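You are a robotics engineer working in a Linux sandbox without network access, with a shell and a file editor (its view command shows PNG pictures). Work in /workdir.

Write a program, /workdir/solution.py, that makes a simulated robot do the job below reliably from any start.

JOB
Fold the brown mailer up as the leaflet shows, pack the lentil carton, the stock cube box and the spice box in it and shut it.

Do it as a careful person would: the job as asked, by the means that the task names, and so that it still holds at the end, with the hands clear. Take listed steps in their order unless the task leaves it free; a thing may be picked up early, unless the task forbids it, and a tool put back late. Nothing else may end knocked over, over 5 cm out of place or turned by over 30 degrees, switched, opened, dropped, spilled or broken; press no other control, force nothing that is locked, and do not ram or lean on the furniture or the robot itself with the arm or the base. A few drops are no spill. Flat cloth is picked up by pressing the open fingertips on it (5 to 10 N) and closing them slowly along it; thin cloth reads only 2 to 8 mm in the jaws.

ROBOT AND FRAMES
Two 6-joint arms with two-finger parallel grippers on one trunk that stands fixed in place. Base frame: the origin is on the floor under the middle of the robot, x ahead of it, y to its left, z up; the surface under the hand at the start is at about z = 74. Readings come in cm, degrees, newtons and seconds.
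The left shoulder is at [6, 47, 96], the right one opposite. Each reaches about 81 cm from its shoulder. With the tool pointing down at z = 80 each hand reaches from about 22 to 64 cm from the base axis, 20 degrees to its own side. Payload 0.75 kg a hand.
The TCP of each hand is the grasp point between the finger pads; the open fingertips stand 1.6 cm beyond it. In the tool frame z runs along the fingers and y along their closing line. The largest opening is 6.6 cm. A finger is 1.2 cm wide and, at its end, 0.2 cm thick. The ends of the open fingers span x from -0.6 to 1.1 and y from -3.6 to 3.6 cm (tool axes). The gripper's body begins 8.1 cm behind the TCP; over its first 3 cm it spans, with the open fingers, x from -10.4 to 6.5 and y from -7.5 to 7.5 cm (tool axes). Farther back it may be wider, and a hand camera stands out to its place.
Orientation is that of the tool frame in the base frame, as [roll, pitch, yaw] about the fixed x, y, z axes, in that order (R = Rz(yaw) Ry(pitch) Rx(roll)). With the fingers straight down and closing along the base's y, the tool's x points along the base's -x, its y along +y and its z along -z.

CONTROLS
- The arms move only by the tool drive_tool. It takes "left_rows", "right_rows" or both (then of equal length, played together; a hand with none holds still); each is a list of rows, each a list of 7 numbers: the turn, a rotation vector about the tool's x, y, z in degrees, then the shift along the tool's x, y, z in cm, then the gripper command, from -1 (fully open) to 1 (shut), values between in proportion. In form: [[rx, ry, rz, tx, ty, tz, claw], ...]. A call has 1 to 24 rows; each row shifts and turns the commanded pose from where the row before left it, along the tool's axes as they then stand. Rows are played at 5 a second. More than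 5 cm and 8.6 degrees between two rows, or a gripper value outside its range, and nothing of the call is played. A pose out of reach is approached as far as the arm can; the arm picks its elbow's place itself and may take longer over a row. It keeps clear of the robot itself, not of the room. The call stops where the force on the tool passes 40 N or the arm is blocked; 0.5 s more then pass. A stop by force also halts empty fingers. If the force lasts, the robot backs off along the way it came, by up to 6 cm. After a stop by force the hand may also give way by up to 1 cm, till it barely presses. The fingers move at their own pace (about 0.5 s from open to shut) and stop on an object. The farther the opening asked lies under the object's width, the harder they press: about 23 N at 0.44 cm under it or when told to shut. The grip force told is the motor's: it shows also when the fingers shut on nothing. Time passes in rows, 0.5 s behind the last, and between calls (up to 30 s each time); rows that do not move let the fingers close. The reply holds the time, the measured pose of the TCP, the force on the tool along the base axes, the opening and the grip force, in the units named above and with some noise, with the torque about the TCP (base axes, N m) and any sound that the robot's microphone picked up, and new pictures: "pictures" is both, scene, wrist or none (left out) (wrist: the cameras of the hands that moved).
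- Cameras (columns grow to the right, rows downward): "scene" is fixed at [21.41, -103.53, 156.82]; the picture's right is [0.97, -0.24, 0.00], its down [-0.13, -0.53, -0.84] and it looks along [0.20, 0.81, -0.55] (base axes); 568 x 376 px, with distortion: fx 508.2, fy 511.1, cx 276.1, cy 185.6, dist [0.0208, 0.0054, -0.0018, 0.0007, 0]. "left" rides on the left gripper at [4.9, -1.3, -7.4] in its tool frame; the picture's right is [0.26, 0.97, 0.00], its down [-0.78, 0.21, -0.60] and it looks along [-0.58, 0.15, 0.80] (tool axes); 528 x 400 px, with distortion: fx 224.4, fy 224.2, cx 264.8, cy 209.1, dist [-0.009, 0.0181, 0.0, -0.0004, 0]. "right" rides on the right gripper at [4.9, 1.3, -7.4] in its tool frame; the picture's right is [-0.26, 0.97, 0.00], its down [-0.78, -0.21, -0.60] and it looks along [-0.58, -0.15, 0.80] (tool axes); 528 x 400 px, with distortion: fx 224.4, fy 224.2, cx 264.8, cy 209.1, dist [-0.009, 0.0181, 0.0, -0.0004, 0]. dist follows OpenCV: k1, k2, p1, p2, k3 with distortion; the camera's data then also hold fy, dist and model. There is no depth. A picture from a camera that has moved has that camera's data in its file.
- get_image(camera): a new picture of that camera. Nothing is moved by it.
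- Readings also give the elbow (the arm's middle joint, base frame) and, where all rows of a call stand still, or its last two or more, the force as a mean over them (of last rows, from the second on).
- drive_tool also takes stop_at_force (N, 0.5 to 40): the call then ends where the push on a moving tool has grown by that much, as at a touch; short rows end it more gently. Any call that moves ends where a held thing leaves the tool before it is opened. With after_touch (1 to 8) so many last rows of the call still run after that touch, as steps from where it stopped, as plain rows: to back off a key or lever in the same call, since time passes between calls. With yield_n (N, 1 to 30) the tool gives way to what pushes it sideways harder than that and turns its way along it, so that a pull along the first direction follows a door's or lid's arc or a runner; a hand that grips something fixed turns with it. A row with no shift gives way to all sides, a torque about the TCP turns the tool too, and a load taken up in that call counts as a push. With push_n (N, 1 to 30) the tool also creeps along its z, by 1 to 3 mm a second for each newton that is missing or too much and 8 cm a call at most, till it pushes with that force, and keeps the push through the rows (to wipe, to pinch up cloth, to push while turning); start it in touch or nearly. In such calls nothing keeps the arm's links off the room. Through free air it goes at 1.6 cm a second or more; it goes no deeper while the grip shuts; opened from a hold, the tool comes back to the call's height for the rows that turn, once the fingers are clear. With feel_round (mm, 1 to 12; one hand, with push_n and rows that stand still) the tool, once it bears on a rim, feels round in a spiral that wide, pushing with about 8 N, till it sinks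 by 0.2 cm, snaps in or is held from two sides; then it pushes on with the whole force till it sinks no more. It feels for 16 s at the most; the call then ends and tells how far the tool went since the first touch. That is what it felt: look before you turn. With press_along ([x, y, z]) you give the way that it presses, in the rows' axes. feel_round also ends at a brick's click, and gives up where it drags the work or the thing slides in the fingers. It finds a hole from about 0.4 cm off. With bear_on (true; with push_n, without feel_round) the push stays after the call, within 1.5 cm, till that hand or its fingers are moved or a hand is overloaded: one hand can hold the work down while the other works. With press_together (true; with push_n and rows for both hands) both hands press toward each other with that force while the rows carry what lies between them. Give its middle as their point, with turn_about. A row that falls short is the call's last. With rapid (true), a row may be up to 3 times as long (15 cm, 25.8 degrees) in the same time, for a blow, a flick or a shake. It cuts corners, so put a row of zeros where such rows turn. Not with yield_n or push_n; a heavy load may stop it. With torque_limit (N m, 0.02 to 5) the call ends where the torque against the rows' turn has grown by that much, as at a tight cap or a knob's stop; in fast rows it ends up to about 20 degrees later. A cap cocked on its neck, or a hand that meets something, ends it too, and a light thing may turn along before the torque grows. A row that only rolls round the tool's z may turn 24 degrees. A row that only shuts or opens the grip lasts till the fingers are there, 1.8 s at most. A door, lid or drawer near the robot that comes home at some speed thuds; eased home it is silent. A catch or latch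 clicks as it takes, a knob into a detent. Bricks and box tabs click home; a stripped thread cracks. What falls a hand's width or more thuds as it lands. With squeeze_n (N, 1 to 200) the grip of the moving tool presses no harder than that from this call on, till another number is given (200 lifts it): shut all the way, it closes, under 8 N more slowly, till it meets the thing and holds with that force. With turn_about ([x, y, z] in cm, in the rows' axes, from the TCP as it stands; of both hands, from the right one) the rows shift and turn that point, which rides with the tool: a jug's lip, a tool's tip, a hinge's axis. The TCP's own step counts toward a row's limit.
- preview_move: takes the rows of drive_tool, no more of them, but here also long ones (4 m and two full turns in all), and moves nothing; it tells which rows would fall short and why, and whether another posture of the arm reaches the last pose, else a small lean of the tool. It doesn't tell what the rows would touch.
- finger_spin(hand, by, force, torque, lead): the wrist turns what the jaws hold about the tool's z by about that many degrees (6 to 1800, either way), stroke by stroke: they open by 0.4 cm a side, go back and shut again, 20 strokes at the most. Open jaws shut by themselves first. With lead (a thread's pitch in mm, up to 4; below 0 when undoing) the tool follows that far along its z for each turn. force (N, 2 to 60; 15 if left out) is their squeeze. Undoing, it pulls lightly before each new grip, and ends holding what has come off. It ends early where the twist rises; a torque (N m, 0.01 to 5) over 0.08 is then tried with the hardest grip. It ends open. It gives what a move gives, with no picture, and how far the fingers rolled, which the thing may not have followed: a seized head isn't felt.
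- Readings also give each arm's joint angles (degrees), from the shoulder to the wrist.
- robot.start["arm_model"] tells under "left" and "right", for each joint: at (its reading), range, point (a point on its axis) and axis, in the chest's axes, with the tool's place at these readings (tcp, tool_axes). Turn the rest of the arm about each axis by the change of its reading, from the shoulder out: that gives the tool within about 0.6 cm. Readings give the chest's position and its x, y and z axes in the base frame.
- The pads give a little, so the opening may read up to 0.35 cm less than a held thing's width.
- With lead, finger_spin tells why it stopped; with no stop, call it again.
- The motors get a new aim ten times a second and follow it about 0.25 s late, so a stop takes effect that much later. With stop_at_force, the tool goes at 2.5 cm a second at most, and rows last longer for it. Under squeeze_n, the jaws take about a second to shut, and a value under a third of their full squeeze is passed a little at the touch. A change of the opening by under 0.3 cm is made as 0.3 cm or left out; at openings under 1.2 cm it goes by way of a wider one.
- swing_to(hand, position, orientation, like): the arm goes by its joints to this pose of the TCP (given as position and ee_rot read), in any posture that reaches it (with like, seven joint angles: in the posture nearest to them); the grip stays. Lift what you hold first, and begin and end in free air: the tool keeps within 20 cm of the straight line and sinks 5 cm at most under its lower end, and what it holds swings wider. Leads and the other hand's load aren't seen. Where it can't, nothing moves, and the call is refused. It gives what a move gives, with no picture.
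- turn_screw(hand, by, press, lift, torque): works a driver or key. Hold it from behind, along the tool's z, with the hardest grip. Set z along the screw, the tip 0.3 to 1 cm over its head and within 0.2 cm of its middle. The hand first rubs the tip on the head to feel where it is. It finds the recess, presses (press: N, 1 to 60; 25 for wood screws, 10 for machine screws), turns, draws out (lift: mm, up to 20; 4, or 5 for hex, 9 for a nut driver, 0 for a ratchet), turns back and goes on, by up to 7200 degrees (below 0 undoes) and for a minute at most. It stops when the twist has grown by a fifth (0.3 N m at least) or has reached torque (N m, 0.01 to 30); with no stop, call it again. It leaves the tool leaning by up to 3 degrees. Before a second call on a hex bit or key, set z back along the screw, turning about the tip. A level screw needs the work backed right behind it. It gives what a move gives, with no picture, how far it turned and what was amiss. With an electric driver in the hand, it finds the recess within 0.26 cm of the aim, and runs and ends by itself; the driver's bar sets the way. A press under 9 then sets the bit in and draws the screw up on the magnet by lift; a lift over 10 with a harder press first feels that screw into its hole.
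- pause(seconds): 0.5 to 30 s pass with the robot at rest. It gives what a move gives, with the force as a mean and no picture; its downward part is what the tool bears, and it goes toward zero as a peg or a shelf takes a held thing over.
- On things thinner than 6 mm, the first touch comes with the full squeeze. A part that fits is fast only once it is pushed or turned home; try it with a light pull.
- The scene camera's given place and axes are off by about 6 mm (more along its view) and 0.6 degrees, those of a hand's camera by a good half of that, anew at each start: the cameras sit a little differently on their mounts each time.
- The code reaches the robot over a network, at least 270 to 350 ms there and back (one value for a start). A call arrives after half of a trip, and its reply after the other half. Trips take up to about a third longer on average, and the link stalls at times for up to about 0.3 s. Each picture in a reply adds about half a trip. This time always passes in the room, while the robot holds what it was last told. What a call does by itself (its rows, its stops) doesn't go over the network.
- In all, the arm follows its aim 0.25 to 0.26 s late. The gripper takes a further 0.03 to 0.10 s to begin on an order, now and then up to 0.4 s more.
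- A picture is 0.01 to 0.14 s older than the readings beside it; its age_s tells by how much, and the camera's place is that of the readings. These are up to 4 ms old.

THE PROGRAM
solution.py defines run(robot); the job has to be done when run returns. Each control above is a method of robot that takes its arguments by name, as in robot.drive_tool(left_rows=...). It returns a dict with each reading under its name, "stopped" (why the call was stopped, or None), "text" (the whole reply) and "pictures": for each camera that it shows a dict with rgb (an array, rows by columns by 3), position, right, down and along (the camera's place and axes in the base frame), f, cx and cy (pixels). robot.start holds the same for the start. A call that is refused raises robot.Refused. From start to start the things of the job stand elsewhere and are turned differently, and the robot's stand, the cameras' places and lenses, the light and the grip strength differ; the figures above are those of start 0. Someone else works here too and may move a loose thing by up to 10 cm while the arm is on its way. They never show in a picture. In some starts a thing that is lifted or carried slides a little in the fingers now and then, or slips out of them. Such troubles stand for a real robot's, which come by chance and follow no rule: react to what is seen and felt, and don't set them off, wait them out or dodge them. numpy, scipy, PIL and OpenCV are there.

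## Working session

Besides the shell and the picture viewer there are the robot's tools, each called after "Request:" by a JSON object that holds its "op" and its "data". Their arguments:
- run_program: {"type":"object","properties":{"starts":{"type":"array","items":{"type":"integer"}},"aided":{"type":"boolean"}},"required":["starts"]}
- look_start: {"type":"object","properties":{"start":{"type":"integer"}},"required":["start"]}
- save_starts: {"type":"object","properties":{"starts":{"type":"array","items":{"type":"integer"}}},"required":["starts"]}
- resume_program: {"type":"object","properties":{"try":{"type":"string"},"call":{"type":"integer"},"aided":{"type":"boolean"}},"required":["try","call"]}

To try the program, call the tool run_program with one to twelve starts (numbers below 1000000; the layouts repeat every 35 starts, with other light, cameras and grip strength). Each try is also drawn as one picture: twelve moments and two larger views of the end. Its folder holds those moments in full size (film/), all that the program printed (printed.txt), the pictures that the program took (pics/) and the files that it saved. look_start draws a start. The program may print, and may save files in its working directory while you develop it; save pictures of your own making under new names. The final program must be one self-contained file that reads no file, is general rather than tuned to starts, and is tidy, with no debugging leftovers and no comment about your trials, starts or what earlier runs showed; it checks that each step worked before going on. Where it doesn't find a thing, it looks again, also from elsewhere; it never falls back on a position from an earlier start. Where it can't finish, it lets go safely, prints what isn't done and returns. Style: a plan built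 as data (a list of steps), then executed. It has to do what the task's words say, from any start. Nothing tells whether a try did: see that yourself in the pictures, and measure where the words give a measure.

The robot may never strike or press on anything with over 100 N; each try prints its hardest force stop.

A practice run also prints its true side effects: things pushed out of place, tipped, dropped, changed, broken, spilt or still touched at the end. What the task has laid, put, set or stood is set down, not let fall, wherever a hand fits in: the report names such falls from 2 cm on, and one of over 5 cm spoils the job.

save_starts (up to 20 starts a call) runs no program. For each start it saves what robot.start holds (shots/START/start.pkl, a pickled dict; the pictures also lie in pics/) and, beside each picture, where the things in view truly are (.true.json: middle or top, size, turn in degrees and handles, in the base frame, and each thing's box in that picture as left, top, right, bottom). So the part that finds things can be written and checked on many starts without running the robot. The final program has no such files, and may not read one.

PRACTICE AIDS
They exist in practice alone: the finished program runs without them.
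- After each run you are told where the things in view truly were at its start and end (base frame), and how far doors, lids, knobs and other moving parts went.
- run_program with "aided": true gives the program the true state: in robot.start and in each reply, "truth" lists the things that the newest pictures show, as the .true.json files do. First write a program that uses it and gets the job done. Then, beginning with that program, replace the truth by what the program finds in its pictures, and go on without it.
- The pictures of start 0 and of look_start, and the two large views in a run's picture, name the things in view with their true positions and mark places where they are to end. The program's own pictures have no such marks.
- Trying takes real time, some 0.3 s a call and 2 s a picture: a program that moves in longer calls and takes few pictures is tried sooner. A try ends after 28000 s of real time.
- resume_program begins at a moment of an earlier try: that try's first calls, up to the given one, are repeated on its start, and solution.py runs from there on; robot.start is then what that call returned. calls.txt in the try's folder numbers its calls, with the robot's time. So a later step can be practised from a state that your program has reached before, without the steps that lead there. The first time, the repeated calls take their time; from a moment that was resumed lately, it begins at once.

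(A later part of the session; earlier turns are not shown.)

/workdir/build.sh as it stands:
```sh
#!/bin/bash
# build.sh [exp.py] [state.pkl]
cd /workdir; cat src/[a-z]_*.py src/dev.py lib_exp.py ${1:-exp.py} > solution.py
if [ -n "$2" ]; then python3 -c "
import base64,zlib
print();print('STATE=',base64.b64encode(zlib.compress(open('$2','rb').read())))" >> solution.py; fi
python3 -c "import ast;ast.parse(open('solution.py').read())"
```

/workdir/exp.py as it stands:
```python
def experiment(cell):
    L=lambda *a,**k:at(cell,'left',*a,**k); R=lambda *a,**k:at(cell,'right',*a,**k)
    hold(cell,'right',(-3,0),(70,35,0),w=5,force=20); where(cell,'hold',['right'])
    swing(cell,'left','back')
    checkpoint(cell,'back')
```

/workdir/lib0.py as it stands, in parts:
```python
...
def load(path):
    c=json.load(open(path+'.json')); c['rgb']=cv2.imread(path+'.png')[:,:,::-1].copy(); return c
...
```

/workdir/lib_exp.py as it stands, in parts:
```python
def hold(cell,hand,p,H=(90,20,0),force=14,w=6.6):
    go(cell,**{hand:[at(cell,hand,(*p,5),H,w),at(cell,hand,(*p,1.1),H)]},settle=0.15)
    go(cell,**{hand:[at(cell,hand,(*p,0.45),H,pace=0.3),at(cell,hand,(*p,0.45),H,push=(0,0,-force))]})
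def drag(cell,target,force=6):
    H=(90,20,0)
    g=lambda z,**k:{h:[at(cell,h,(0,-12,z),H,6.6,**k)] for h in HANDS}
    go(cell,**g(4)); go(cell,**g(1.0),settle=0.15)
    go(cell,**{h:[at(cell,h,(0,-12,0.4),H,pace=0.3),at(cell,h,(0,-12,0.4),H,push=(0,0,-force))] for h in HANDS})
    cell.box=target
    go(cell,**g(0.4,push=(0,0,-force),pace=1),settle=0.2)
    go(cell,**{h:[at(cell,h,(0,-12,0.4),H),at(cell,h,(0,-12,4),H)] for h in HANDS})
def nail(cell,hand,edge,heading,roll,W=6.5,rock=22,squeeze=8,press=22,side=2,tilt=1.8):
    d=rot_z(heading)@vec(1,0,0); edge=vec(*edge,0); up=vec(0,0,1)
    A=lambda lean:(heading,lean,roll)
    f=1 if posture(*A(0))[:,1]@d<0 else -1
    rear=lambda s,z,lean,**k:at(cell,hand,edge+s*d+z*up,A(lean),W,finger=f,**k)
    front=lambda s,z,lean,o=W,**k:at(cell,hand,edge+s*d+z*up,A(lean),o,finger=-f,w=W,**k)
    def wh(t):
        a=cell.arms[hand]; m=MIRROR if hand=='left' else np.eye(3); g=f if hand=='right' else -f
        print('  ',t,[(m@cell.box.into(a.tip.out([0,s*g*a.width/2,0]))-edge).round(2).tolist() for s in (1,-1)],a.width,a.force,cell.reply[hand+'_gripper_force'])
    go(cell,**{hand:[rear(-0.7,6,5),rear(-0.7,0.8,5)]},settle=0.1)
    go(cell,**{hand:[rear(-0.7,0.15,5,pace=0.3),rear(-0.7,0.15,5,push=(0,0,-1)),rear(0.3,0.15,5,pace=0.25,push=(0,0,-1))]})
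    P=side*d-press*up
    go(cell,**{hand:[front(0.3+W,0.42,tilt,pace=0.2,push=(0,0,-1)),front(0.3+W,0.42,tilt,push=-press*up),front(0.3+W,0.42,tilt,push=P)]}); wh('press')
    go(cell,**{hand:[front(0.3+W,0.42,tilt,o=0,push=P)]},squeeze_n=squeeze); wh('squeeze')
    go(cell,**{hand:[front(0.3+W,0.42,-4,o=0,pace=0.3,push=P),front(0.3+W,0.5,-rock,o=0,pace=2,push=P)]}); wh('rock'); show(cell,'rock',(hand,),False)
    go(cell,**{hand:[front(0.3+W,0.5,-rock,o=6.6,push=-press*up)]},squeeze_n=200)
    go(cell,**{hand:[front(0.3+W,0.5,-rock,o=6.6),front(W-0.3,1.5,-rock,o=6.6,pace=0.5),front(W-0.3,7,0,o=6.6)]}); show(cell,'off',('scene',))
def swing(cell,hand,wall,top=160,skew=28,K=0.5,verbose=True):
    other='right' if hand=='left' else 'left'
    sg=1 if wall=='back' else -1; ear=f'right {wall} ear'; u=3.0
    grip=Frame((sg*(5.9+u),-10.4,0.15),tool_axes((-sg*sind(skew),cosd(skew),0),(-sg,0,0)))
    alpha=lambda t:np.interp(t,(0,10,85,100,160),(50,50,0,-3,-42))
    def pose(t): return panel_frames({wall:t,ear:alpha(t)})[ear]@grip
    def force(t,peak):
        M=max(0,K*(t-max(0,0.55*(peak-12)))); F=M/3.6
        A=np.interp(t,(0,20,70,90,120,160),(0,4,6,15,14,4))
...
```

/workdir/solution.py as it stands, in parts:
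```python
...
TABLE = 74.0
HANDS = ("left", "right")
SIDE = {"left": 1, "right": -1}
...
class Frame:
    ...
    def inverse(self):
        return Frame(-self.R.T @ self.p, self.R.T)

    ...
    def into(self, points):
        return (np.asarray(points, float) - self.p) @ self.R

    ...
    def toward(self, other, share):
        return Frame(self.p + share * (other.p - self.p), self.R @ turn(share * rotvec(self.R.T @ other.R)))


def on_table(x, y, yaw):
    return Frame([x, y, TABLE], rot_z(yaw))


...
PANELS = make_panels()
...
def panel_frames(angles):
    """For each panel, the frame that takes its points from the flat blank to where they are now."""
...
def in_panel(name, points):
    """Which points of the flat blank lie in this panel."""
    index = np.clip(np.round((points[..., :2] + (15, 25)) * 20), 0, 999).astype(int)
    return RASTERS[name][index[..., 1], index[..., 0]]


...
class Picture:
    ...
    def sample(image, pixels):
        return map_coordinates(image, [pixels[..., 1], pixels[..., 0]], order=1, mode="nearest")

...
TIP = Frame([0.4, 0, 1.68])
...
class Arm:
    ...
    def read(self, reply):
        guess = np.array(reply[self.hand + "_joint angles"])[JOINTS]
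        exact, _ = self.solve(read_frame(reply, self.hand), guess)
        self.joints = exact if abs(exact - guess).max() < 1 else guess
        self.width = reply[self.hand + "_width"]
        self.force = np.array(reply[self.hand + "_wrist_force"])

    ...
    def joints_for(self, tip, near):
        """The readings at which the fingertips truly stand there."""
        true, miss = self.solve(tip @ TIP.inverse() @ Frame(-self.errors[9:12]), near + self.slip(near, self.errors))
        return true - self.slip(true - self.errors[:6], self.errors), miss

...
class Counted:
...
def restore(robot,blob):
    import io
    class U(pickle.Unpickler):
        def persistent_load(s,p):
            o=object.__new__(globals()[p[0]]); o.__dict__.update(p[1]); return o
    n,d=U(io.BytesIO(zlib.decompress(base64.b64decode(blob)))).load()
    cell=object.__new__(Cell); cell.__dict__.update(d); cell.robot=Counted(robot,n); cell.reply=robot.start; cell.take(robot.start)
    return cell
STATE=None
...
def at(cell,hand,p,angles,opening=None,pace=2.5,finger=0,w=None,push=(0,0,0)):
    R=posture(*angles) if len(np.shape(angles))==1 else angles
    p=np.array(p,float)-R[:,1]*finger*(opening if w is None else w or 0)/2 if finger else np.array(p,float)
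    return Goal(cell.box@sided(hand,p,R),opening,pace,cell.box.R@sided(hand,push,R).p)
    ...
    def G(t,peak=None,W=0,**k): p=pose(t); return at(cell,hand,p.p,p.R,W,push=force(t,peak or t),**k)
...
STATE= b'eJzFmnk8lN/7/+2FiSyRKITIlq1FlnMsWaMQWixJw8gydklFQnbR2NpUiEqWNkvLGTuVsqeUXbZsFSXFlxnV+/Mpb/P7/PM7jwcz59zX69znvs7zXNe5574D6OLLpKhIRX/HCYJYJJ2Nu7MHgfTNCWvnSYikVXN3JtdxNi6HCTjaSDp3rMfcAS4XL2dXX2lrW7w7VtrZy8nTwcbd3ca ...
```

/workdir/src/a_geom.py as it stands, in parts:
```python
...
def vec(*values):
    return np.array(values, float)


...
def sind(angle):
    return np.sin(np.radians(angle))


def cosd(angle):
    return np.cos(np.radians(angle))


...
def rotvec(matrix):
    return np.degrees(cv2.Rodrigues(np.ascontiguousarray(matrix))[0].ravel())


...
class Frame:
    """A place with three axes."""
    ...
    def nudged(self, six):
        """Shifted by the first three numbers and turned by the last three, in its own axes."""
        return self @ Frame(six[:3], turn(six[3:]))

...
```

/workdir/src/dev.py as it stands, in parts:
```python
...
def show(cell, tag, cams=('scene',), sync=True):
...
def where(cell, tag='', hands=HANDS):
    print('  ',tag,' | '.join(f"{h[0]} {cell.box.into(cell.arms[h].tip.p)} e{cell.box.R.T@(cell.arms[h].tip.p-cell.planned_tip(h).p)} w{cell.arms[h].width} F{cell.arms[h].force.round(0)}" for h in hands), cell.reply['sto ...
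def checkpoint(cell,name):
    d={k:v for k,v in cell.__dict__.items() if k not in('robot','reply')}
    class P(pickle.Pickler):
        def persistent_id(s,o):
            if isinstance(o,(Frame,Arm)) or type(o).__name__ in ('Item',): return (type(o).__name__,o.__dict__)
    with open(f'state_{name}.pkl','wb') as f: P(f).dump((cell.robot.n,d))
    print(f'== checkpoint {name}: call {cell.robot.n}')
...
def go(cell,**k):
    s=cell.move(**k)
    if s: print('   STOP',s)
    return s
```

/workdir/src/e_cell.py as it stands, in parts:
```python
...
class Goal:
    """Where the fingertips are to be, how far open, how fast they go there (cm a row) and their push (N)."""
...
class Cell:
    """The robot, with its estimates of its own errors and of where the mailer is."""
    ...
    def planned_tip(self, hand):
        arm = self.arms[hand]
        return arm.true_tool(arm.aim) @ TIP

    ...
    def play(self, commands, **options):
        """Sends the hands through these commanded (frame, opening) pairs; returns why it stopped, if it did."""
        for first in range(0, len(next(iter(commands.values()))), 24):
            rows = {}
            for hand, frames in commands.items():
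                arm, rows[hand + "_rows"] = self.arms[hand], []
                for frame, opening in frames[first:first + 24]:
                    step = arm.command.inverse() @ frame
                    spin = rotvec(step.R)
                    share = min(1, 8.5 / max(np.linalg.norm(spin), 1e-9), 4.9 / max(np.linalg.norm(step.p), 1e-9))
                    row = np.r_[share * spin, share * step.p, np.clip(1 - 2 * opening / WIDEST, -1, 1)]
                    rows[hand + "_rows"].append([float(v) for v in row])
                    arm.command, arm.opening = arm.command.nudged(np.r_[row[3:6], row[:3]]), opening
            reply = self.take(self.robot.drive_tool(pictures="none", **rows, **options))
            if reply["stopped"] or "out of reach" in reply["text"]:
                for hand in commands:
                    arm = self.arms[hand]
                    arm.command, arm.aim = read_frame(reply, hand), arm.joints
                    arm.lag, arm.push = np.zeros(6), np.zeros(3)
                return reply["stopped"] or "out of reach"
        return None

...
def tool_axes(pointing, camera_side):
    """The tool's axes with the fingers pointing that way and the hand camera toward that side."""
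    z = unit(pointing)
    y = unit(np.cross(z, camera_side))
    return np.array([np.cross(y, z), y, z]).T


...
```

View /workdir/v/a.png

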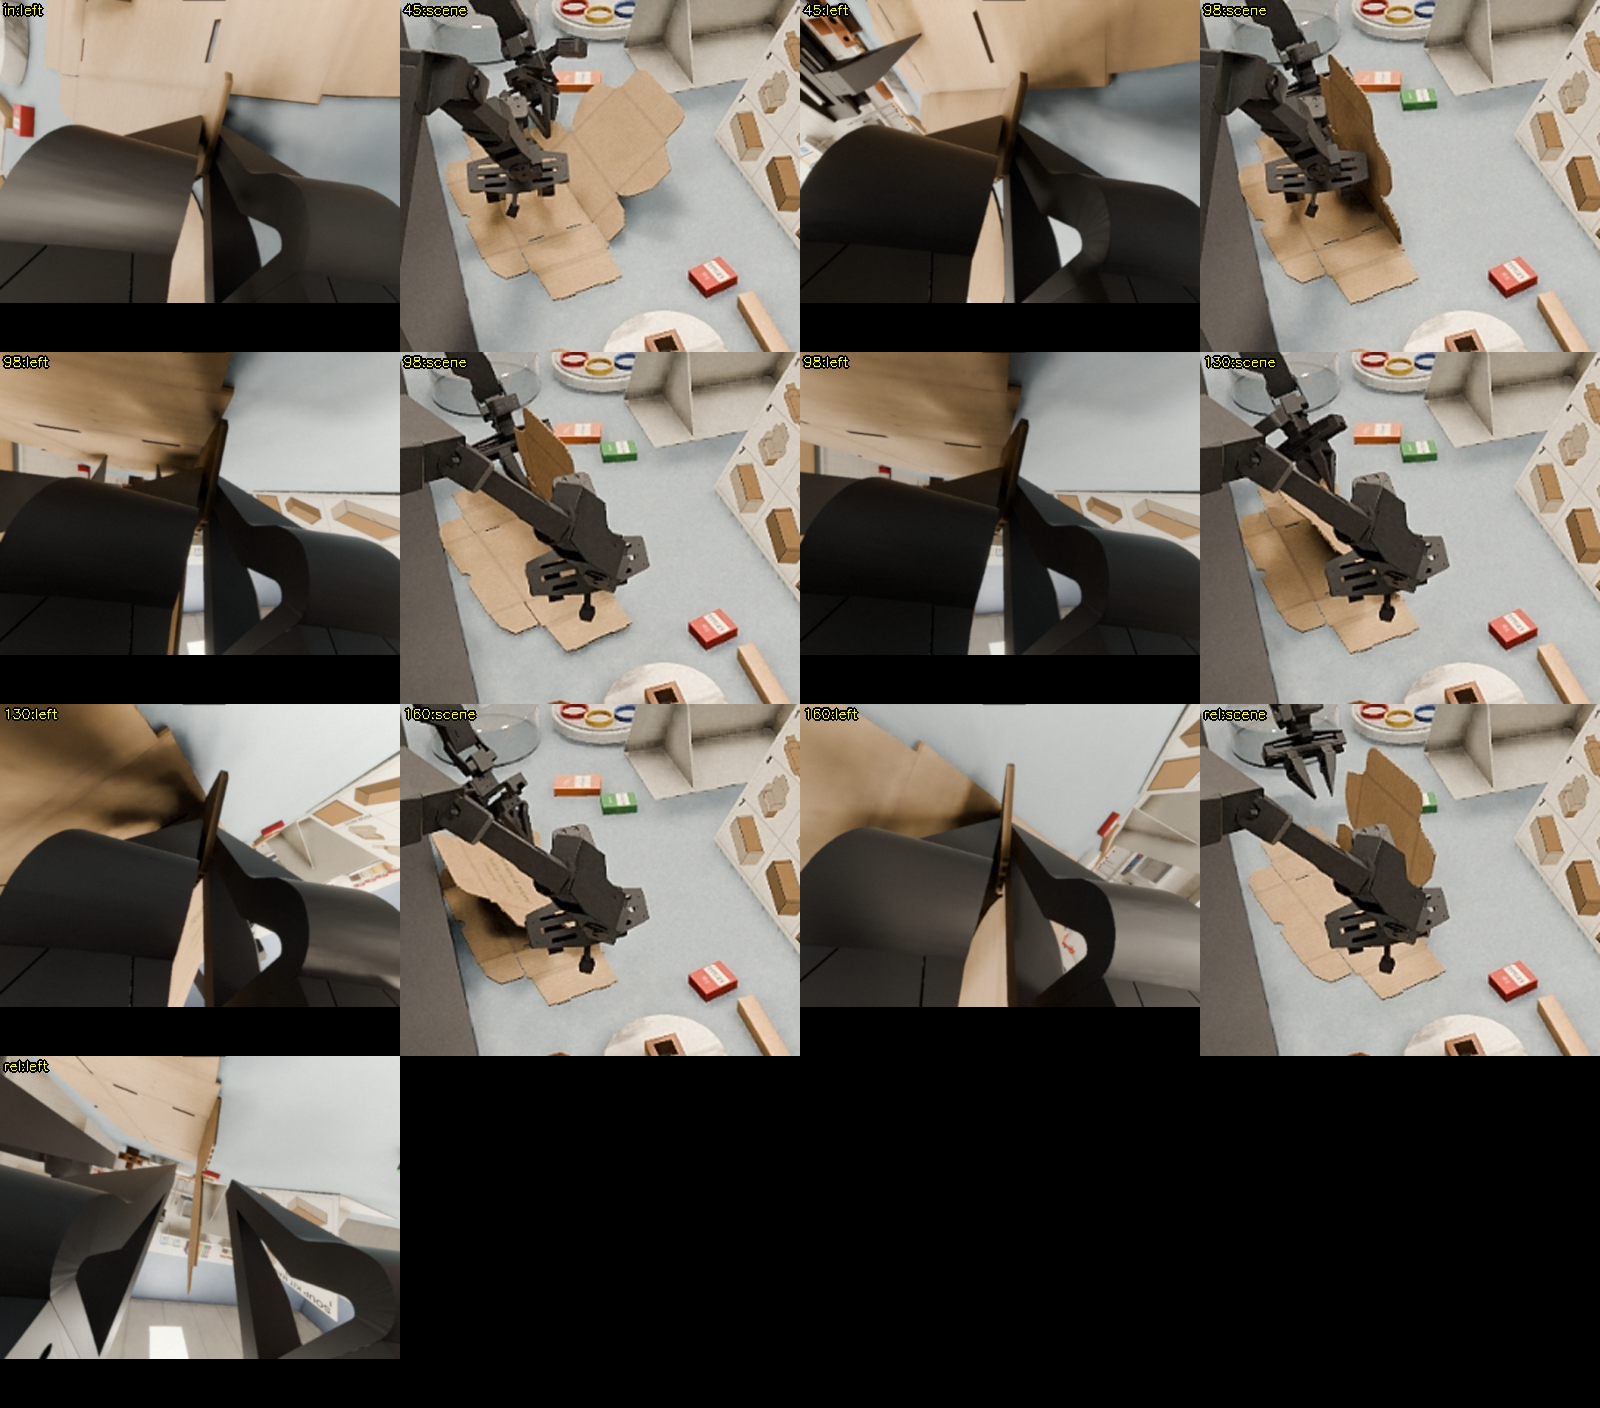

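```bash
cd /workdir && python3 - <<'EOF'
import re
s=open('src/e_cell.py').read()
s=s.replace("""                for hand in commands:
                    arm = self.arms[hand]
                    arm.command, arm.aim""","""                for hand in HANDS if reply["stopped"] else commands:
                    arm = self.arms[hand]
                    arm.command, arm.aim""")
open('src/e_cell.py','w').write(s)
EOF
cat > dry.py <<'EOF'
import pickle,sys,numpy as np
src=open('solution.py').read(); G={'__name__':'sol'}; exec(src,G); globals().update({k:v for k,v in G.items() if not k.startswith('__')})
from scipy.spatial import cKDTree
def fresh(i=14):
    st=pickle.load(open(f'shots/{i}/start.pkl','rb'))
    class R: start=st; Refused=Exception
    c=Cell(R); c.box=on_table(33,0,0); return c
def reach(c,hand,goal,seeds=None):
    a=c.arms[hand]; best=None
    for roll in (0,-90,90):
        s=a.rest.copy(); s[5]=np.clip(s[5]+roll,*a.limits[5])
        j,m=a.joints_for(goal.tip,s)
        if best is None or m<best[1]-0.01: best=(j,m)
    j,m=best
    return j,m,np.minimum(j-a.limits[:,0],a.limits[:,1]-j).min()
def boxpts(x,y,z,d=0.8):
    g=np.stack(np.meshgrid(*[np.linspace(a,b,int(abs(b-a)/d)+2) for a,b in (x,y,z)],indexing='ij'),-1)
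    m=np.ones(g.shape[:3],bool); m[1:-1,1:-1,1:-1]=False; return g[m]
def gripper(hand,w):
    "point clouds in the tool frame"
    s=-SIDE[hand]; sh=[]
    for f in (-1,1):
        for d in np.arange(1.5,8.1,0.6):
            for x in np.linspace(-0.1-0.34*d,0.9+0.21*d,4):
                for y in (0.09*d,0.42*d): sh.append((x,f*(w/2+y),1.68-d))
    return dict(shank=np.array(sh),rail=boxpts((-3.2,3.2),(-7.5,7.5),(-8.1,-12.5)),cam=boxpts((3.2,6.5),(s*1.3-2.3,s*1.3+2.3),(-7,-11)),
        stalk=boxpts((-10.4,-3),(-1.2,1.2),(-8.1,-11)),wrist=boxpts((-3.2,3.2),(-3.2,3.2),(-12.5,-24),1.3))
_g=np.stack(np.meshgrid(np.arange(-12,29,0.4),np.arange(-22.4,22.5,0.4)),-1).reshape(-1,2)
PP={n:np.c_[_g[in_panel(n,_g)],np.full(in_panel(n,_g).sum(),0.15)] for n in PANELS}
def clearance(cell,tips,angles,box):
    out={}; fr=panel_frames(angles); P=np.concatenate([box.out(fr[n].out(PP[n])) for n in PANELS]); N=np.concatenate([[n]*len(PP[n]) for n in PANELS]); T=cKDTree(P); allp={}
    for h,(tip,w) in tips.items():
        tool=tip@TIP.inverse(); allp[h]=[]
        for k,p in gripper(h,w).items():
            p=tool.out(p); allp[h].append(p); d,i=T.query(p); j=d.argmin()
            out[f'{h[0]}.{k}-{N[i[j]]}']=d[j]+(0.6 if k=='shank' else -0.15)
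            out[f'{h[0]}.{k}-table']=p[:,2].min()-TABLE+(0.6 if k=='shank' else 0)
            out[f'{h[0]}.{k}-platform']=np.hypot(np.maximum(p[:,0]-17,0),np.maximum(p[:,2]-83,0)).min()-0.5
            out[f'{h[0]}.{k}-marble']=min(np.hypot(np.maximum(np.hypot(p[:,0]-40,p[:,1]+37)-8,0),np.maximum(p[:,2]-77,0)).min(),np.hypot(np.maximum(np.hypot(p[:,0]-40,p[:,1]+37)-3.5,0),np.maximum(p[:,2]-83,0)).min())
    out['hands']=cKDTree(np.concatenate(allp['left'])).query(np.concatenate(allp['right']))[0].min()-1.5
    return out
def dry(verbose=False,fn=None,cell=None):
    st=pickle.load(open('shots/14/start.pkl','rb'))
    class R: start=st; Refused=Exception
    cell=cell or (restore(R,STATE) if STATE else fresh())
    for a in cell.arms.values(): a.joints=a.aim
    cell.true={}; sample=cell.sample_paths; last={}
    def sample_paths(paths):
        rows=sample(paths); worst={}; marks=[getattr(g,'angles',None) for g in max(paths.values(),key=len)]; goals=max(paths.values(),key=len); hand=max(paths,key=lambda h:len(paths[h]))
        k=0; ang=dict(cell.angles)
        for i in range(len(rows[hand])):
            atgoal=k<len(goals) and np.linalg.norm(rows[hand][i][0].p-goals[k].tip.p)<1e-6
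            if marks[min(k,len(goals)-1)] is not None:
                if atgoal: ang.update(marks[k])
                else: continue
            k+=atgoal
            tips={h:(rows[h][i][:2] if h in rows else (cell.planned_tip(h),cell.arms[h].opening)) for h in HANDS}
            for n,d in clearance(cell,tips,ang,cell.box).items():
                if d<worst.get(n,(1.0,))[0]: worst[n]=(d,k)
        last['w']=' '.join(f'{n}:{d:.1f}@{k}' for n,(d,k) in worst.items()); cell.angles=ang
        return rows
    def play(commands,**o):
        for h,fr in commands.items():
            a=cell.arms[h]; a.joints=a.aim; a.opening=a.width=fr[-1][1]
            j=a.aim; mg=np.minimum(j-a.limits[:,0],a.limits[:,1]-j).min()
            if verbose or mg<5 or last.get('w') or abs(j[4])<10 or j[2]>155: print('  dry',h[0],len(fr),'j',j.round(0).astype(int),'tip',cell.box.into(a.tip.p),last.pop('w',''))
    cell.robot=R; R.swing_to=lambda **k:{}
    cell.play=play; cell.sample_paths=sample_paths; cell.settle=lambda *a:None
    G['show']=lambda *a,**k:{}; G['checkpoint']=lambda *a:None; G['where']=lambda *a,**k:None; G['survey']=lambda c:None
    G['print']=lambda *a,**k:None; G['DRY']=True
    try: (fn or experiment)(cell); print('dry ok')
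    except Failed as e: print('FAILED',e)
if __name__=='__main__' and len(sys.argv)>1: dry(sys.argv[1]=='v')
def configs(c,hand,goals,label=''):
    "joint ranges along a path for both wrist branches, without limits"
    a=c.arms[hand]; lim=a.limits.copy(); a.limits=np.array([[-999,999]]*6,float); a.limits[1:3]=lim[1:3]
    best=None
    for j4 in (0,60,-60):
        s=a.rest.copy(); s[3]=j4
        j,m=a.joints_for(goals[0].tip,s)
        if best is None or m<best[1]-0.01: best=(j,m)
    j0=best[0]
    for flip in (0,1):
        j=j0.copy()
        if flip: j[3]+=180; j[4]*=-1; j[5]+=180
        J=[];miss=0
        for g0,g1 in zip([goals[0]]+goals[:-1],goals):
            for sh in (0.25,0.5,0.75,1):
                j,m=a.joints_for(g0.tip.toward(g1.tip,sh),j); J.append(j); miss=max(miss,m)
        J=np.array(J)
        for k in (3,5): J[:,k]-=360*np.round((J[:,k].max()+J[:,k].min())/720)
        mg=np.minimum(J-lim[:,0],lim[:,1]-J).min()
        print(label,'j5' ,'+' if J[0,4]>0 else '-',' '.join(f"{lo:.0f}..{hi:.0f}" for lo,hi in zip(J.min(0),J.max(0))),f'miss {miss:.1f} margin {mg:.0f} sing {abs(J[:,4]).min():.0f}')
    a.limits=lim
EOF
cat runs/017_start14/solution.py | sed -n '/^def experiment/,/^STATE=/p' | cut -c1-220 | head -12; cat runs/016_start14/solution.py | sed -n '/^def experiment/,/^STATE=/p' | cut -c1-220 | head -12; cat runs/017_start14/printed.txt
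./build.sh && python3 - <<'EOF'
from dry import *
c=fresh(); c.box=on_table(34,0,0)
for y in (-4,-7):
  for roll in (90,-90):
    print(y,roll,[(r,)+tuple(np.round(reach(c,'right',at(c,'right',(-5.3,y,0.4),(0,-r,roll),5.8,finger=(1 if roll<0 else -1)*-1*-1))[1:],1)) for r in (0,30,40,50)])
EOF
```

```text
def experiment(cell):
    L=lambda *a,**k:at(cell,'left',*a,**k); R=lambda *a,**k:at(cell,'right',*a,**k)
    drag(cell,on_table(33.5,2,14)); show(cell,'drag')
    go(cell,right=[R((0,-20,12),(90,10,0))],left=[L((8,-13,8),(90,0,90))])
    nail(cell,'left',(8.6,-15.03),90,90,W=6.15,rock=32,squeeze=9,press=22)
    checkpoint(cell,'ear')
    hold(cell,'right',(-3.3,-8.3),(90,48,0),w=3.6); where(cell,'hold',['right'])
    go(cell,left=[L((9.5,-15,9),(90,48,r)) for r in (90,180,270)])
    fork(cell,'left',1,140,[40,80,110])
    checkpoint(cell,'back')

STATE= b'eJzFWnk8VV3bJkOmiERCCBGR0IC0liFjiELKkIQjw5ExSSRkFh1Tk4SoRINEg7XNUcqcUjJmylRRhvg4R3nfp0fO9/3zrd/PsNe6r7Xvfa9rX9faZx8/6tj7EhTEpi3pQxANp7Z0cXQlEP9zsLZxI4RTKbk4ko5xlk5HCTiqcGoXa9fZAQ4nd0dnL0kLK7yLtaSju4ObnaWLi6UXIZz
def experiment(cell):
    go(cell,left=[at(cell,'left',(0,-25,12),(90,10,0))])
    nail(cell,'right',(0,-21.97),90,90,W=6.1,rock=35)
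    go(cell,right=[at(cell,'right',(0,-20,12),(90,10,0))])
    nail(cell,'left',(0,-21.97),90,90,W=6.1,rock=45,squeeze=10,press=25)
    checkpoint(cell,'nail')

STATE= b'eJzFWnk8VV3bJkOmiERCCBGR0IC0liFjiELKkIQjw5ExSSRkFh1Tk4SoRINEg7XNUcqcUjJmylRRhvg4R3nfp0fO9/3zrd/PsNe6r7Xvfa9rX9faZx8/6tj7EhTEpi3pQxANp7Z0cXQlEP9zsLZxI4RTKbk4ko5xlk5HCTiqcGoXa9fZAQ4nd0dnL0kLK7yLtaSju4ObnaWLi6UXIZz
[drag] [32.6, 1.8, 74.2] 11.7 
   press [[0.17, 0.31, 0.14], [0.14, 6.49, 0.33]] 6.18 [-3.3  5.7 19.5] 0.1
   squeeze [[0.18, 0.37, 0.15], [0.14, 6.5, 0.33]] 6.14 [-3.7  4.5 20.5] 8.8
   rock [[0.4, 1.94, 3.38], [0.34, 6.98, 0.39]] 5.86 [-7.8  9.7 21.2] 7.9
[rock] [32.9, 1.2, 74.2] 11.0 Lbe=37
[off] [32.8, 1.4, 74.1] 11.0 Lbe=14
== checkpoint ear: call 69
   hold r [-2.5 -8.   0.8] e[0.8 0.3 0.3] w3.58 F[-2. -1. 17.] 
   in l [9.7 9.3 1.7] e[0.2 0.  0. ] w3.97 F[-5.  5.  8.] 
[in] [32.8, 1.4, 74.1] 11.0 Lbe=31
   40 l [8.9 9.8 2.3] e[ 0.5  0.4 -0.4] w1.06 F[ 7. -1. -9.] | r [-2.4 -7.9  0.8] e[0.9 0.4 0.4] w3.58 F[-2. -1. 18.] 
[40] [33.1, 1.2, 74.6] 9.1 t2 Lbe=38 Rfe=2 Rbe=1 Ro=3
   80 l [ 7.2 10.2  3.4] e[ 1.1  0.8 -0.3] w1.18 F[ 8. -1. -9.] | r [-2.3 -8.   0.9] e[1.  0.3 0.4] w3.62 F[-3. -3. 22.] 
[80] [33.4, 1.1, 74.9] 7.6 t4 Lbe=28 Rfe=4 Ro=4
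   110 l [ 6.5 10.7  3.4] e[ 2.2  1.1 -0.1] w1.18 F[ 8.  4. -5.] | r [-2.3 -8.   0.9] e[1.  0.3 0.5] w3.62 F[-2. -4. 21.] 
[110] [33.3, 1.2, 75.2] 8.7 t6 Lbe=12 Rfe=6 Rbe=-6 Ro=6
   STOP stopped in row 8 (left hand): the held thing left the tool; the commanded pose is now the measured one
   140 l [ 3.8 10.3  2.1] e[0. 0. 0.] w1.06 F[ 1. -2.  0.] | r [-2.5 -7.9  0.8] e[0.8 0.4 0.3] w3.58 F[-0.  0.  1.] stopped in row 8 (left hand): the held thing left the tool; the commanded pose is now the measured one
[140] [31.7, 1.0, 74.2] 15.8 Lbe=-21 Rfe=1
[rel] [31.8, 0.6, 74.2] 15.1 B=51 Lw=1 Rfe=1
== checkpoint back: call 93
-4 90 [(0, np.float64(0.0), np.float64(25.8)), (30, np.float64(0.0), np.float64(9.1)), (40, np.float64(0.0), np.float64(0.9)), (50, np.float64(7.7), np.float64(0.0))]
-4 -90 [(0, np.float64(0.0), np.float64(24.6)), (30, np.float64(0.0), np.float64(7.6)), (40, np.float64(1.1), np.float64(0.0)), (50, np.float64(9.5), np.float64(0.0))]
-7 90 [(0, np.float64(0.0), np.float64(27.9)), (30, np.float64(0.0), np.float64(13.9)), (40, np.float64(0.0), np.float64(6.7)), (50, np.float64(1.7), np.float64(0.0))]
-7 -90 [(0, np.float64(0.0), np.float64(28.7)), (30, np.float64(0.0), np.float64(12.7)), (40, np.float64(0.0), np.float64(5.2)), (50, np.float64(3.2), np.float64(0.0))]
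```

```bash
cd /workdir && python3 - <<'EOF'
s=open('lib_exp.py').read()
i=s.index('def swing(')
s=s[:i].replace("; wh('press')","").replace("; wh('squeeze')","").replace("; wh('rock'); show(cell,'rock',(hand,),False)","").replace("show(cell,'off',('scene',))","show(cell,'off',('scene',hand))")
s+='''DRY=False
def fold(g,**a):
    g.angles={k.replace('_',' '):v for k,v in a.items()}; return g
def swing(cell,hand,wall,top=160,skew=28,K=0.5,verbose=True):
    other='right' if hand=='left' else 'left'
    sg=1 if wall=='back' else -1; ear=f'right {wall} ear'; u=3.0
    grip=Frame((sg*(5.9+u),-10.4,0.15),tool_axes((-sg*sind(skew),cosd(skew),0),(-sg,0,0)))
    alpha=lambda t:np.interp(t,(0,10,85,100,160),(50,50,0,-3,-42))
    def pose(t): return panel_frames({wall:t,ear:alpha(t)})[ear]@grip
    def force(t,peak):
        M=max(0,K*(t-max(0,0.55*(peak-12)))); F=M/3.6
        A=np.interp(t,(0,20,70,90,120,160),(0,4,6,10,12,4))
        return F*vec(-sg*sind(t),0,cosd(t))-A*vec(sg*cosd(t),0,sind(t))
    def G(t,peak=None,W=0,**k): p=pose(t); return fold(at(cell,hand,p.p,p.R,W,push=force(t,peak or t),**k),**{wall:t,f'{hand} {wall} ear':alpha(t)})
    R=pose(0).R; f=1 if R[2,1]<0 else -1
    E=lambda y,z,W=4,**k:at(cell,hand,(sg*(5.9+u),y,z),R,W,finger=f,**k)
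    m=lambda *g,**k:go(cell,**{hand:list(g)},**k)
    m(at(cell,hand,(0,-26,16),(60,0,0))); 
    cell.swing(hand,at(cell,hand,(sg*6,-22,14),R).tip,-1)
    m(E(-16.6,6),E(-16.6,1.5)); m(E(-16,0.9,pace=0.4),settle=0.15); where(cell,'pre',[hand]); show(cell,'pre',(hand,),False)
    m(E(-11,0.9,pace=0.7)); where(cell,'under',[hand])
    m(E(-10.8,0.9,3,pace=0.1),E(-10.6,0.9,2,pace=0.1),E(-10.4,0.9,1,pace=0.1),G(0,W=1,pace=0.3),settle=0.2); m(G(0),squeeze_n=200); where(cell,'in',[hand]); show(cell,'in',(hand,),False)
    last=0
    for th in (45,98):
        if m(*[G(t,pace=1.2) for t in np.linspace(last,th,6)[1:]]): return
        last=th; where(cell,th); show(cell,th,('scene',),False)
    a=cell.arms[other]; t=cell.planned_tip(other)
    go(cell,**{other:[Goal(t),Goal(Frame(t.p+(0,0,2),t.R)),at(cell,other,(-3,-22,9),(80,40,0))]})
    for th in (98,130,top):
        if th>last and m(*[G(t,pace=1.2) for t in np.linspace(last,th,6)[1:]]): return
        last=th; where(cell,th,[hand]); show(cell,th,('scene',),False)
    m(*[G(t,top,pace=1.5) for t in np.linspace(last,85,8)[1:]])
    p=pose(85); g=at(cell,hand,p.p,p.R,0); m(g); m(Goal(g.tip,3)); m(Goal(g.tip.nudged([0,0,-9,0,0,0]),3)); show(cell,'rel',('scene',hand))
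'''
open('lib_exp.py','w').write(s)
EOF
cat > exp.py <<'EOF'
def experiment(cell):
    L=lambda *a,**k:at(cell,'left',*a,**k); R=lambda *a,**k:at(cell,'right',*a,**k)
    drag(cell,on_table(35,1,0)); show(cell,'drag')
    go(cell,left=[L((0,-25,12),(90,10,0))],right=[R((-3,-9,9),(45,0,45)),R((-7,-7,8),(0,0,90))])
    nail(cell,'right',(-11.68,-7.5),0,90,W=6.1,rock=40,squeeze=10,press=25)
    go(cell,right=[R((-3,-15,9),(45,0,90))])
    nail(cell,'right',(0,-21.97),90,90,W=6.1,rock=45,squeeze=10,press=25)
    go(cell,right=[R((0,-20,12),(90,10,0))],left=[L((0,-20,10),(90,0,90))])
    nail(cell,'left',(0,-21.97),90,90,W=6.1,rock=45,squeeze=10,press=25)
    go(cell,left=[L((0,-15,9),(90,10,0))])
    checkpoint(cell,'nail')
    drag(cell,on_table(33.5,2,14)); show(cell,'drag')
    go(cell,right=[R((0,-20,12),(90,10,0))],left=[L((8,-13,8),(90,0,90))])
    nail(cell,'left',(8.6,-15.03),90,90,W=6.15,rock=40,squeeze=9,press=22)
    checkpoint(cell,'ear')
    hold(cell,'right',(-3,0),(70,35,0),w=5,force=20); where(cell,'hold',['right'])
    swing(cell,'left','back')
    checkpoint(cell,'back')
EOF
./build.sh exp.py runs/011_start14/state_drag.pkl && time python3 dry.py q
```

```text
  dry r 5 j [ 65  35  98  -6  48 159] tip [-9.3 -7.5  1.1] r.rail-platform:0.7@2
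  dry r 8 j [ 64  37  97  -6  48 158] tip [-8.3 -7.5  0.4] r.rail-platform:0.1@2
  dry l 8 j [ 50  68  40 -14 111  64] tip [ 8.6 10.9  2.5] 
  dry l 1 j [ 50  68  40 -14 111  64] tip [ 8.6 10.9  2.5] 
  dry l 1 j [  24   46   94 -118  -57  167] tip [ 8.9 10.1  0.8] l.shank-left back ear:0.8@1
  dry l 10 j [ 28  34 122 -69 -38  81] tip [ 7.7 10.3  2.6] l.shank-left back ear:0.8@4
  dry l 14 j [ 31  36 131 -47 -50   2] tip [ 5.5 10.4  3.1] l.shank-left back ear:0.8@3
  dry r 18 j [  23   17  123   63   47 -120] tip [ -3. -22.   9.] l.shank-left back ear:0.8@1 r.rail-lid:0.7@2 r.rail-right wing:0.3@2
  dry l 10 j [ 35  32 132 -44 -41 -33] tip [ 4.2 10.3  2.7] l.shank-left back ear:0.8@4 l.cam-left inner:0.9@1
  dry l 10 j [ 48  28 133  -9 -23 -84] tip [ 3.3 10.2  1.7] l.shank-left back ear:0.8@4
  dry l 14 j [ 28  37 127 -56 -51  21] tip [ 6.2 10.4  3.1] l.shank-left back ear:0.8@1 l.cam-left inner:0.9@5
  dry l 4 j [ 28  37 127 -56 -51  21] tip [ 6.2 10.4  3.1] l.shank-left back ear:0.8@0
dry ok
real	0m5.749s
user	0m5.752s
sys	0m0.085s
```

Request:
{"op": "resume_program", "data": {"try": "runs/011_start14", "call": 46, "aided": true}}

```text
start 14: the program ran to its end; ended at 257 s after 116 calls; force stops 1, the hardest at 45 N; side effects: none; picture: runs/019_start14/film.png
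truly, at the start (base frame, cm): brown mailer middle [30.8, -5.0, 74.1], turned -89.0 degrees; lentil carton middle [47.6, 31.2, 74.9], turned -108.0 degrees; brown mailer inside top [31.2, -5.0, 74.3], turned -89.0 degrees; stock cube box middle [53.2, 22.5, 74.9], turned -101.0 degrees; spice box middle [52.0, -25.6, 74.9], turned -78.0 degrees; brown mailer left inner wall middle [30.5, 14.2, 74.1], turned to 0.0 degrees (shut 90.0, open 0.0); brown mailer left wall top middle [30.5, 11.0, 74.1], turned to 0.0 degrees (shut 90.0, open 0.0); brown mailer back wall middle [39.6, -4.8, 74.1], turned to -0.0 degrees (shut 90.0, open 0.0); brown mailer right outer wall middle [31.1, -17.7, 74.1], turned to -0.0 degrees (shut 90.0, open 0.0); brown mailer left outer wall middle [30.6, 7.8, 74.1], turned to -0.0 degrees (shut 90.0, open 0.0); brown mailer right back ear middle [39.7, -16.9, 74.1], turned to 0.0 degrees (shut 90.0, open 0.0); brown mailer left back ear middle [39.3, 7.3, 74.1], turned to 0.0 degrees (shut 90.0, open 0.0); brown mailer right wall top middle [31.1, -21.0, 74.1], turned to 0.0 degrees (shut 90.0, open 0.0); brown mailer front wall middle [22.1, -5.1, 74.1], turned to 0.0 degrees (shut 90.0, open 0.0); brown mailer right front ear middle [22.4, -17.2, 74.1], turned to -0.0 degrees (shut 90.0, open 0.0); brown mailer left front ear middle [21.9, 7.0, 74.1], turned to -0.0 degrees (shut 90.0, open 0.0)
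truly, at the end (base frame, cm): brown mailer middle [33.0, 1.6, 74.1], turned -79.0 degrees; brown mailer inside top [33.4, 1.7, 74.3], turned -79.0 degrees; stock cube box middle [53.2, 22.5, 74.9], turned -101.0 degrees; spice box middle [52.0, -25.6, 74.9], turned -78.0 degrees; brown mailer left inner wall middle [29.5, 20.3, 75.1], turned to 18.1 degrees (shut 90.0, open 0.0); brown mailer left back ear middle [37.3, 14.7, 76.8], turned to -5.0 degrees (shut 90.0, open 0.0); brown mailer left lid wing middle [39.0, 13.7, 85.6], turned to 0.4 degrees (shut 90.0, open 0.0); brown mailer left wall top middle [30.1, 17.3, 74.2], turned to 0.4 degrees (shut 90.0, open 0.0); brown mailer right inner wall middle [36.6, -17.1, 75.0], turned to 17.3 degrees (shut 90.0, open 0.0); brown mailer left outer wall middle [30.7, 14.1, 74.2], turned to 0.0 degrees (shut 90.0, open 0.0); brown mailer right wall top middle [36.0, -14.1, 74.2], turned to 0.0 degrees (shut 90.0, open 0.0); brown mailer right outer wall middle [35.4, -10.9, 74.2], turned to 0.0 degrees (shut 90.0, open 0.0); brown mailer right front ear middle [26.8, -11.9, 74.2], turned to 0.1 degrees (shut 90.0, open 0.0); brown mailer right lid wing middle [43.0, -7.6, 85.6], turned to 0.2 degrees (shut 90.0, open 0.0); brown mailer right back ear middle [42.0, -9.0, 76.8], turned to -9.5 degrees (shut 90.0, open 0.0); brown mailer left front ear middle [22.3, 11.9, 74.2], turned to 1.2 degrees (shut 90.0, open 0.0)
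truly, parts that move: brown mailer left inner wall turns from 90 (shut) to 0 (open) degrees: 0 at the start, -0.1 to 46.1 on the way, 18.1 at the end; brown mailer left wall top turns from 90 (shut) to 0 (open) degrees: 0 at the start, -1.3 to 2.7 on the way, 0.4 at the end; brown mailer back wall turns from 90 (shut) to 0 (open) degrees: -0 at the start, -0 to 147 on the way, 79 at the end; brown mailer right outer wall turns from 90 (shut) to 0 (open) degrees: -0 at the start, -0.2 to 0.2 on the way, 0 at the end; brown mailer left outer wall turns from 90 (shut) to 0 (open) degrees: -0 at the start, -0.2 to 2.4 on the way, 0 at the end; brown mailer right back ear turns from 90 (shut) to 0 (open) degrees: 0 at the start, -9.5 to 0.2 on the way, -9.5 at the end; brown mailer left back ear turns from 90 (shut) to 0 (open) degrees: 0 at the start, -36.8 to 49.2 on the way, -5 at the end; brown mailer right wall top turns from 90 (shut) to 0 (open) degrees: 0 at the start, -0.3 to 0.8 on the way, 0 at the end
[drag] [33.6, 0.6, 74.2] -0.4 
   STOP out of reach
   STOP out of reach
   STOP out of reach
   STOP out of reach
   STOP out of reach
[off] [33.8, 0.7, 74.2] -1.8 
   STOP stopped in row 1 (right hand): the force on the tool passed its limit at 45 N (the readings are from after the stop); the commanded pose is now the measured one
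[off] [33.6, 1.5, 74.2] -0.7 Ri=17
[off] [33.3, 1.8, 74.2] 0.0 Lt=-1 Li=18 Ri=17
== checkpoint nail: call 97
[drag] [32.9, 1.8, 74.2] 9.9 Li=18 Ri=17
[off] [32.8, 1.7, 74.2] 9.8 Lbe=17 Li=18 Ri=17
== checkpoint ear: call 124
   hold r [-2.7  0.1  0.6] e[0.3 0.1 0.2] w4.99 F[-2. -4. 18.] 
   pre l [ 8.9 14.5  2.1] e[ 0.   0.1 -0.1] w4.0 F[ 0.  0. -5.] 
[pre] [32.8, 1.8, 74.1] 9.8 Lbe=17 Li=18
   under l [ 9.6 10.4  1.7] e[ 0.7  0.9 -0.4] w4.0 F[-5.  5.  5.] 
   in l [ 9.1 10.   0.8] e[ 0.2 -0.  -0. ] w0.19 F[-4.  2.  4.] 
[in] [32.8, 1.8, 74.1] 9.8 Lbe=49 Li=18
   45 l [ 7.8 10.6  2.5] e[ 0.   0.3 -0.1] w0.19 F[11.  0. -0.] | r [-2.8  0.2  0.6] e[0.2 0.2 0.2] w4.99 F[-2. -3. 20.] 
[45] [32.7, 2.0, 74.1] 10.3 B=42 Lbe=27 Li=18
   98 l [ 5.5 10.6  3.1] e[-0.   0.2 -0. ] w0.19 F[ 4.  5. 18.] | r [-2.7  0.2  0.6] e[0.3 0.2 0.2] w4.99 F[-1. -2. 18.] 
[98] [32.7, 1.9, 74.1] 10.3 B=97 Lbe=-2 Li=18
   98 l [ 5.4 10.7  3.1] e[-0.1  0.3 -0.1] w0.19 F[ 4.  3. 14.] 
[98] [32.7, 1.9, 74.2] 10.3 B=98 Lbe=-2 Li=18 Ri=17
   130 l [ 4.1 10.6  2.6] e[-0.1  0.2 -0.1] w0.19 F[ 2. -0. 14.] 
[130] [32.5, 2.0, 74.2] 9.1 B=131 Lbe=-22 Li=18 Ri=17
   160 l [ 3.7 10.5  2.1] e[0.5 0.3 0.4] w0.35 F[ 2.  0. 17.] 
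[160] [32.5, 2.0, 74.2] 9.1 B=147 Lbe=-37 Li=18 Ri=17
[rel] [33.0, 1.6, 74.1] 11.0 Lfe=1 Lbe=-5 Li=18 Rbe=-10 Ri=17
== checkpoint back: call 162
```

```bash
cd /workdir && grep -n -i "reach" runs/019_start14/calls.txt | cut -c1-600 | head -3; sed -n 55,62p runs/019_start14/calls.txt | cut -c1-200
```

```text
55 68.0 s drive_tool
56 69.0 s drive_tool
57 70.0 s drive_tool
58 71.7 s drive_tool
59 72.0 s get_image
60 77.9 s drive_tool
61 79.3 s drive_tool
62 81.1 s drive_tool
```

```bash
cd /workdir && cat >> lib_exp.py <<'EOF'
def preview(cell,hand,goal):
    a=cell.arms[hand]; st=a.command.inverse()@(goal.tip@TIP.inverse())
    w=goal.opening or 0
    r=cell.robot.preview_move(**{hand+'_rows':[[*map(float,rotvec(st.R)),*map(float,st.p),1-2*w/6.6]]})
    return r['text']
EOF
cat > exp.py <<'EOF'
def experiment(cell):
    L=lambda *a,**k:at(cell,'left',*a,**k); R=lambda *a,**k:at(cell,'right',*a,**k)
    go(cell,left=[L((0,-25,12),(90,10,0))],right=[R((0,-9,9),(45,0,45),6.1)])
    cell.box=on_table(0,0,0)
    print(preview(cell,'right',R((23,-7,0.3),(0,0,90),6.1))); print(preview(cell,'right',R((29,-7,0.3),(0,0,90),6.1)))
    for y,z,ang in [(-7,0.3,(0,0,90)),(-7,0.3,(0,5,90)),(-7,0.3,(0,-10,90)),(-14,0.3,(0,0,90)),(-7,3,(0,0,90)),(-7,0.3,(30,0,90)),(-7,0.3,(90,0,90)),(-7,0.3,(0,0,0)),(-7,0.3,(90,25,0)),(-7,1.8,(0,30,90)),(-7,2,(0,45,90)),(-7,2,(60,45,90)),(-7,5,(0,30,90)),(-7,1,(0,30,0))]:
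        lo,hi=18,36
        for _ in range(5):
            x=(lo+hi)/2; t=preview(cell,'right',R((x,y,z),ang,6.1))
            if 'body' in t or 'short' in t and 'fall short' in t and 'none' not in t.lower() and 'no row' not in t.lower(): lo=x
            else: hi=x
        print(y,z,ang,hi)
EOF
./build.sh exp.py runs/011_start14/state_drag.pkl
```

```text
(no output)
```

Request:
{"op": "resume_program", "data": {"try": "runs/011_start14", "call": 46}}

```text
start 14: the program ran to its end; ended at 82 s after 73 calls; force stops 0; side effects: none; picture: runs/020_start14/film.png
truly, at the start (base frame, cm): brown mailer middle [30.8, -5.0, 74.1], turned -89.0 degrees; lentil carton middle [47.6, 31.2, 74.9], turned -108.0 degrees; brown mailer inside top [31.2, -5.0, 74.3], turned -89.0 degrees; stock cube box middle [53.2, 22.5, 74.9], turned -101.0 degrees; spice box middle [52.0, -25.6, 74.9], turned -78.0 degrees; brown mailer left inner wall middle [30.5, 14.2, 74.1], turned to 0.0 degrees (shut 90.0, open 0.0); brown mailer left wall top middle [30.5, 11.0, 74.1], turned to 0.0 degrees (shut 90.0, open 0.0); brown mailer back wall middle [39.6, -4.8, 74.1], turned to -0.0 degrees (shut 90.0, open 0.0); brown mailer right outer wall middle [31.1, -17.7, 74.1], turned to -0.0 degrees (shut 90.0, open 0.0); brown mailer left outer wall middle [30.6, 7.8, 74.1], turned to -0.0 degrees (shut 90.0, open 0.0); brown mailer right back ear middle [39.7, -16.9, 74.1], turned to 0.0 degrees (shut 90.0, open 0.0); brown mailer left back ear middle [39.3, 7.3, 74.1], turned to 0.0 degrees (shut 90.0, open 0.0); brown mailer right wall top middle [31.1, -21.0, 74.1], turned to 0.0 degrees (shut 90.0, open 0.0); brown mailer front wall middle [22.1,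 -5.1, 74.1], turned to 0.0 degrees (shut 90.0, open 0.0); brown mailer right front ear middle [22.4, -17.2, 74.1], turned to -0.0 degrees (shut 90.0, open 0.0); brown mailer left front ear middle [21.9, 7.0, 74.1], turned to -0.0 degrees (shut 90.0, open 0.0)
truly, at the end (base frame, cm): brown mailer middle [32.2, 0.0, 74.2], turned -91.0 degrees; lentil carton middle [47.6, 31.2, 74.9], turned -108.0 degrees; brown mailer inside top [32.6, 0.0, 74.3], turned -91.0 degrees; stock cube box middle [53.2, 22.5, 74.9], turned -101.0 degrees; spice box middle [52.0, -25.6, 74.9], turned -78.0 degrees; brown mailer right outer wall middle [31.9, -12.7, 74.1], turned to -0.0 degrees (shut 90.0, open 0.0); brown mailer right wall top middle [31.8, -15.9, 74.2], turned to 0.4 degrees (shut 90.0, open 0.0); brown mailer right back ear middle [40.6, -12.2, 74.2], turned to 0.1 degrees (shut 90.0, open 0.0); brown mailer right front ear middle [23.3, -11.9, 74.2], turned to 0.1 degrees (shut 90.0, open 0.0); brown mailer right inner wall middle [31.8, -19.1, 74.2], turned to -0.0 degrees (shut 90.0, open 0.0); brown mailer left inner wall middle [32.6, 19.2, 74.2], turned to -0.0 degrees (shut 90.0, open 0.0); brown mailer back wall middle [41.0, -0.1, 74.2], turned to 0.0 degrees (shut 90.0, open 0.0); brown mailer left wall top middle [32.5, 16.0, 74.2], turned to 0.4 degrees (shut 90.0, open 0.0); brown mailer front wall middle [23.4, 0.2, 74.2], turned to 0.1 degrees (shut 90.0, open 0.0); brown mailer left outer wall middle [32.4, 12.8, 74.1], turned to -0.0 degrees (shut 90.0, open 0.0); brown mailer right lid wing middle [49.5, -11.2, 74.2], turned to 0.0 degrees (shut 90.0, open 0.0)
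truly, parts that move: brown mailer left inner wall turns from 90 (shut) to 0 (open) degrees: 0 at the start, 0 to 0 on the way, -0 at the end; brown mailer left wall top turns from 90 (shut) to 0 (open) degrees: 0 at the start, 0 to 0.4 on the way, 0.4 at the end; brown mailer back wall turns from 90 (shut) to 0 (open) degrees: -0 at the start, -0 to -0 on the way, 0 at the end; brown mailer right outer wall turns from 90 (shut) to 0 (open) degrees: -0 at the start, -0 to -0 on the way, -0 at the end; brown mailer left outer wall turns from 90 (shut) to 0 (open) degrees: -0 at the start, -0 to -0 on the way, -0 at the end; brown mailer right back ear turns from 90 (shut) to 0 (open) degrees: 0 at the start, 0 to 0.1 on the way, 0.1 at the end; brown mailer left back ear turns from 90 (shut) to 0 (open) degrees: 0 at the start, 0 to 0 on the way, 0 at the end; brown mailer right wall top turns from 90 (shut) to 0 (open) degrees: 0 at the start, 0 to 0.4 on the way, 0.4 at the end
right hand would fall short: row 1 (row 1: the arm would meet the robot's body; short by 0.5 cm and 3.0 degrees; no clear posture reaches the last pose from here; it does with the tool turned by [0.0, 15.0, 0.0] degrees about the base axes)
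every row is in reach
-7 0.3 (0, 0, 90) 23.625
-7 0.3 (0, 5, 90) 25.875
-7 0.3 (0, -10, 90) 21.9375
-14 0.3 (0, 0, 90) 23.625
-7 3 (0, 0, 90) 23.0625
-7 0.3 (30, 0, 90) 23.625
-7 0.3 (90, 0, 90) 19.6875
-7 0.3 (0, 0, 0) 19.6875
-7 0.3 (90, 25, 0) 25.3125
-7 1.8 (0, 30, 90) 36
-7 2 (0, 45, 90) 36
-7 2 (60, 45, 90) 36
-7 5 (0, 30, 90) 36
-7 1 (0, 30, 0) 27.5625
```

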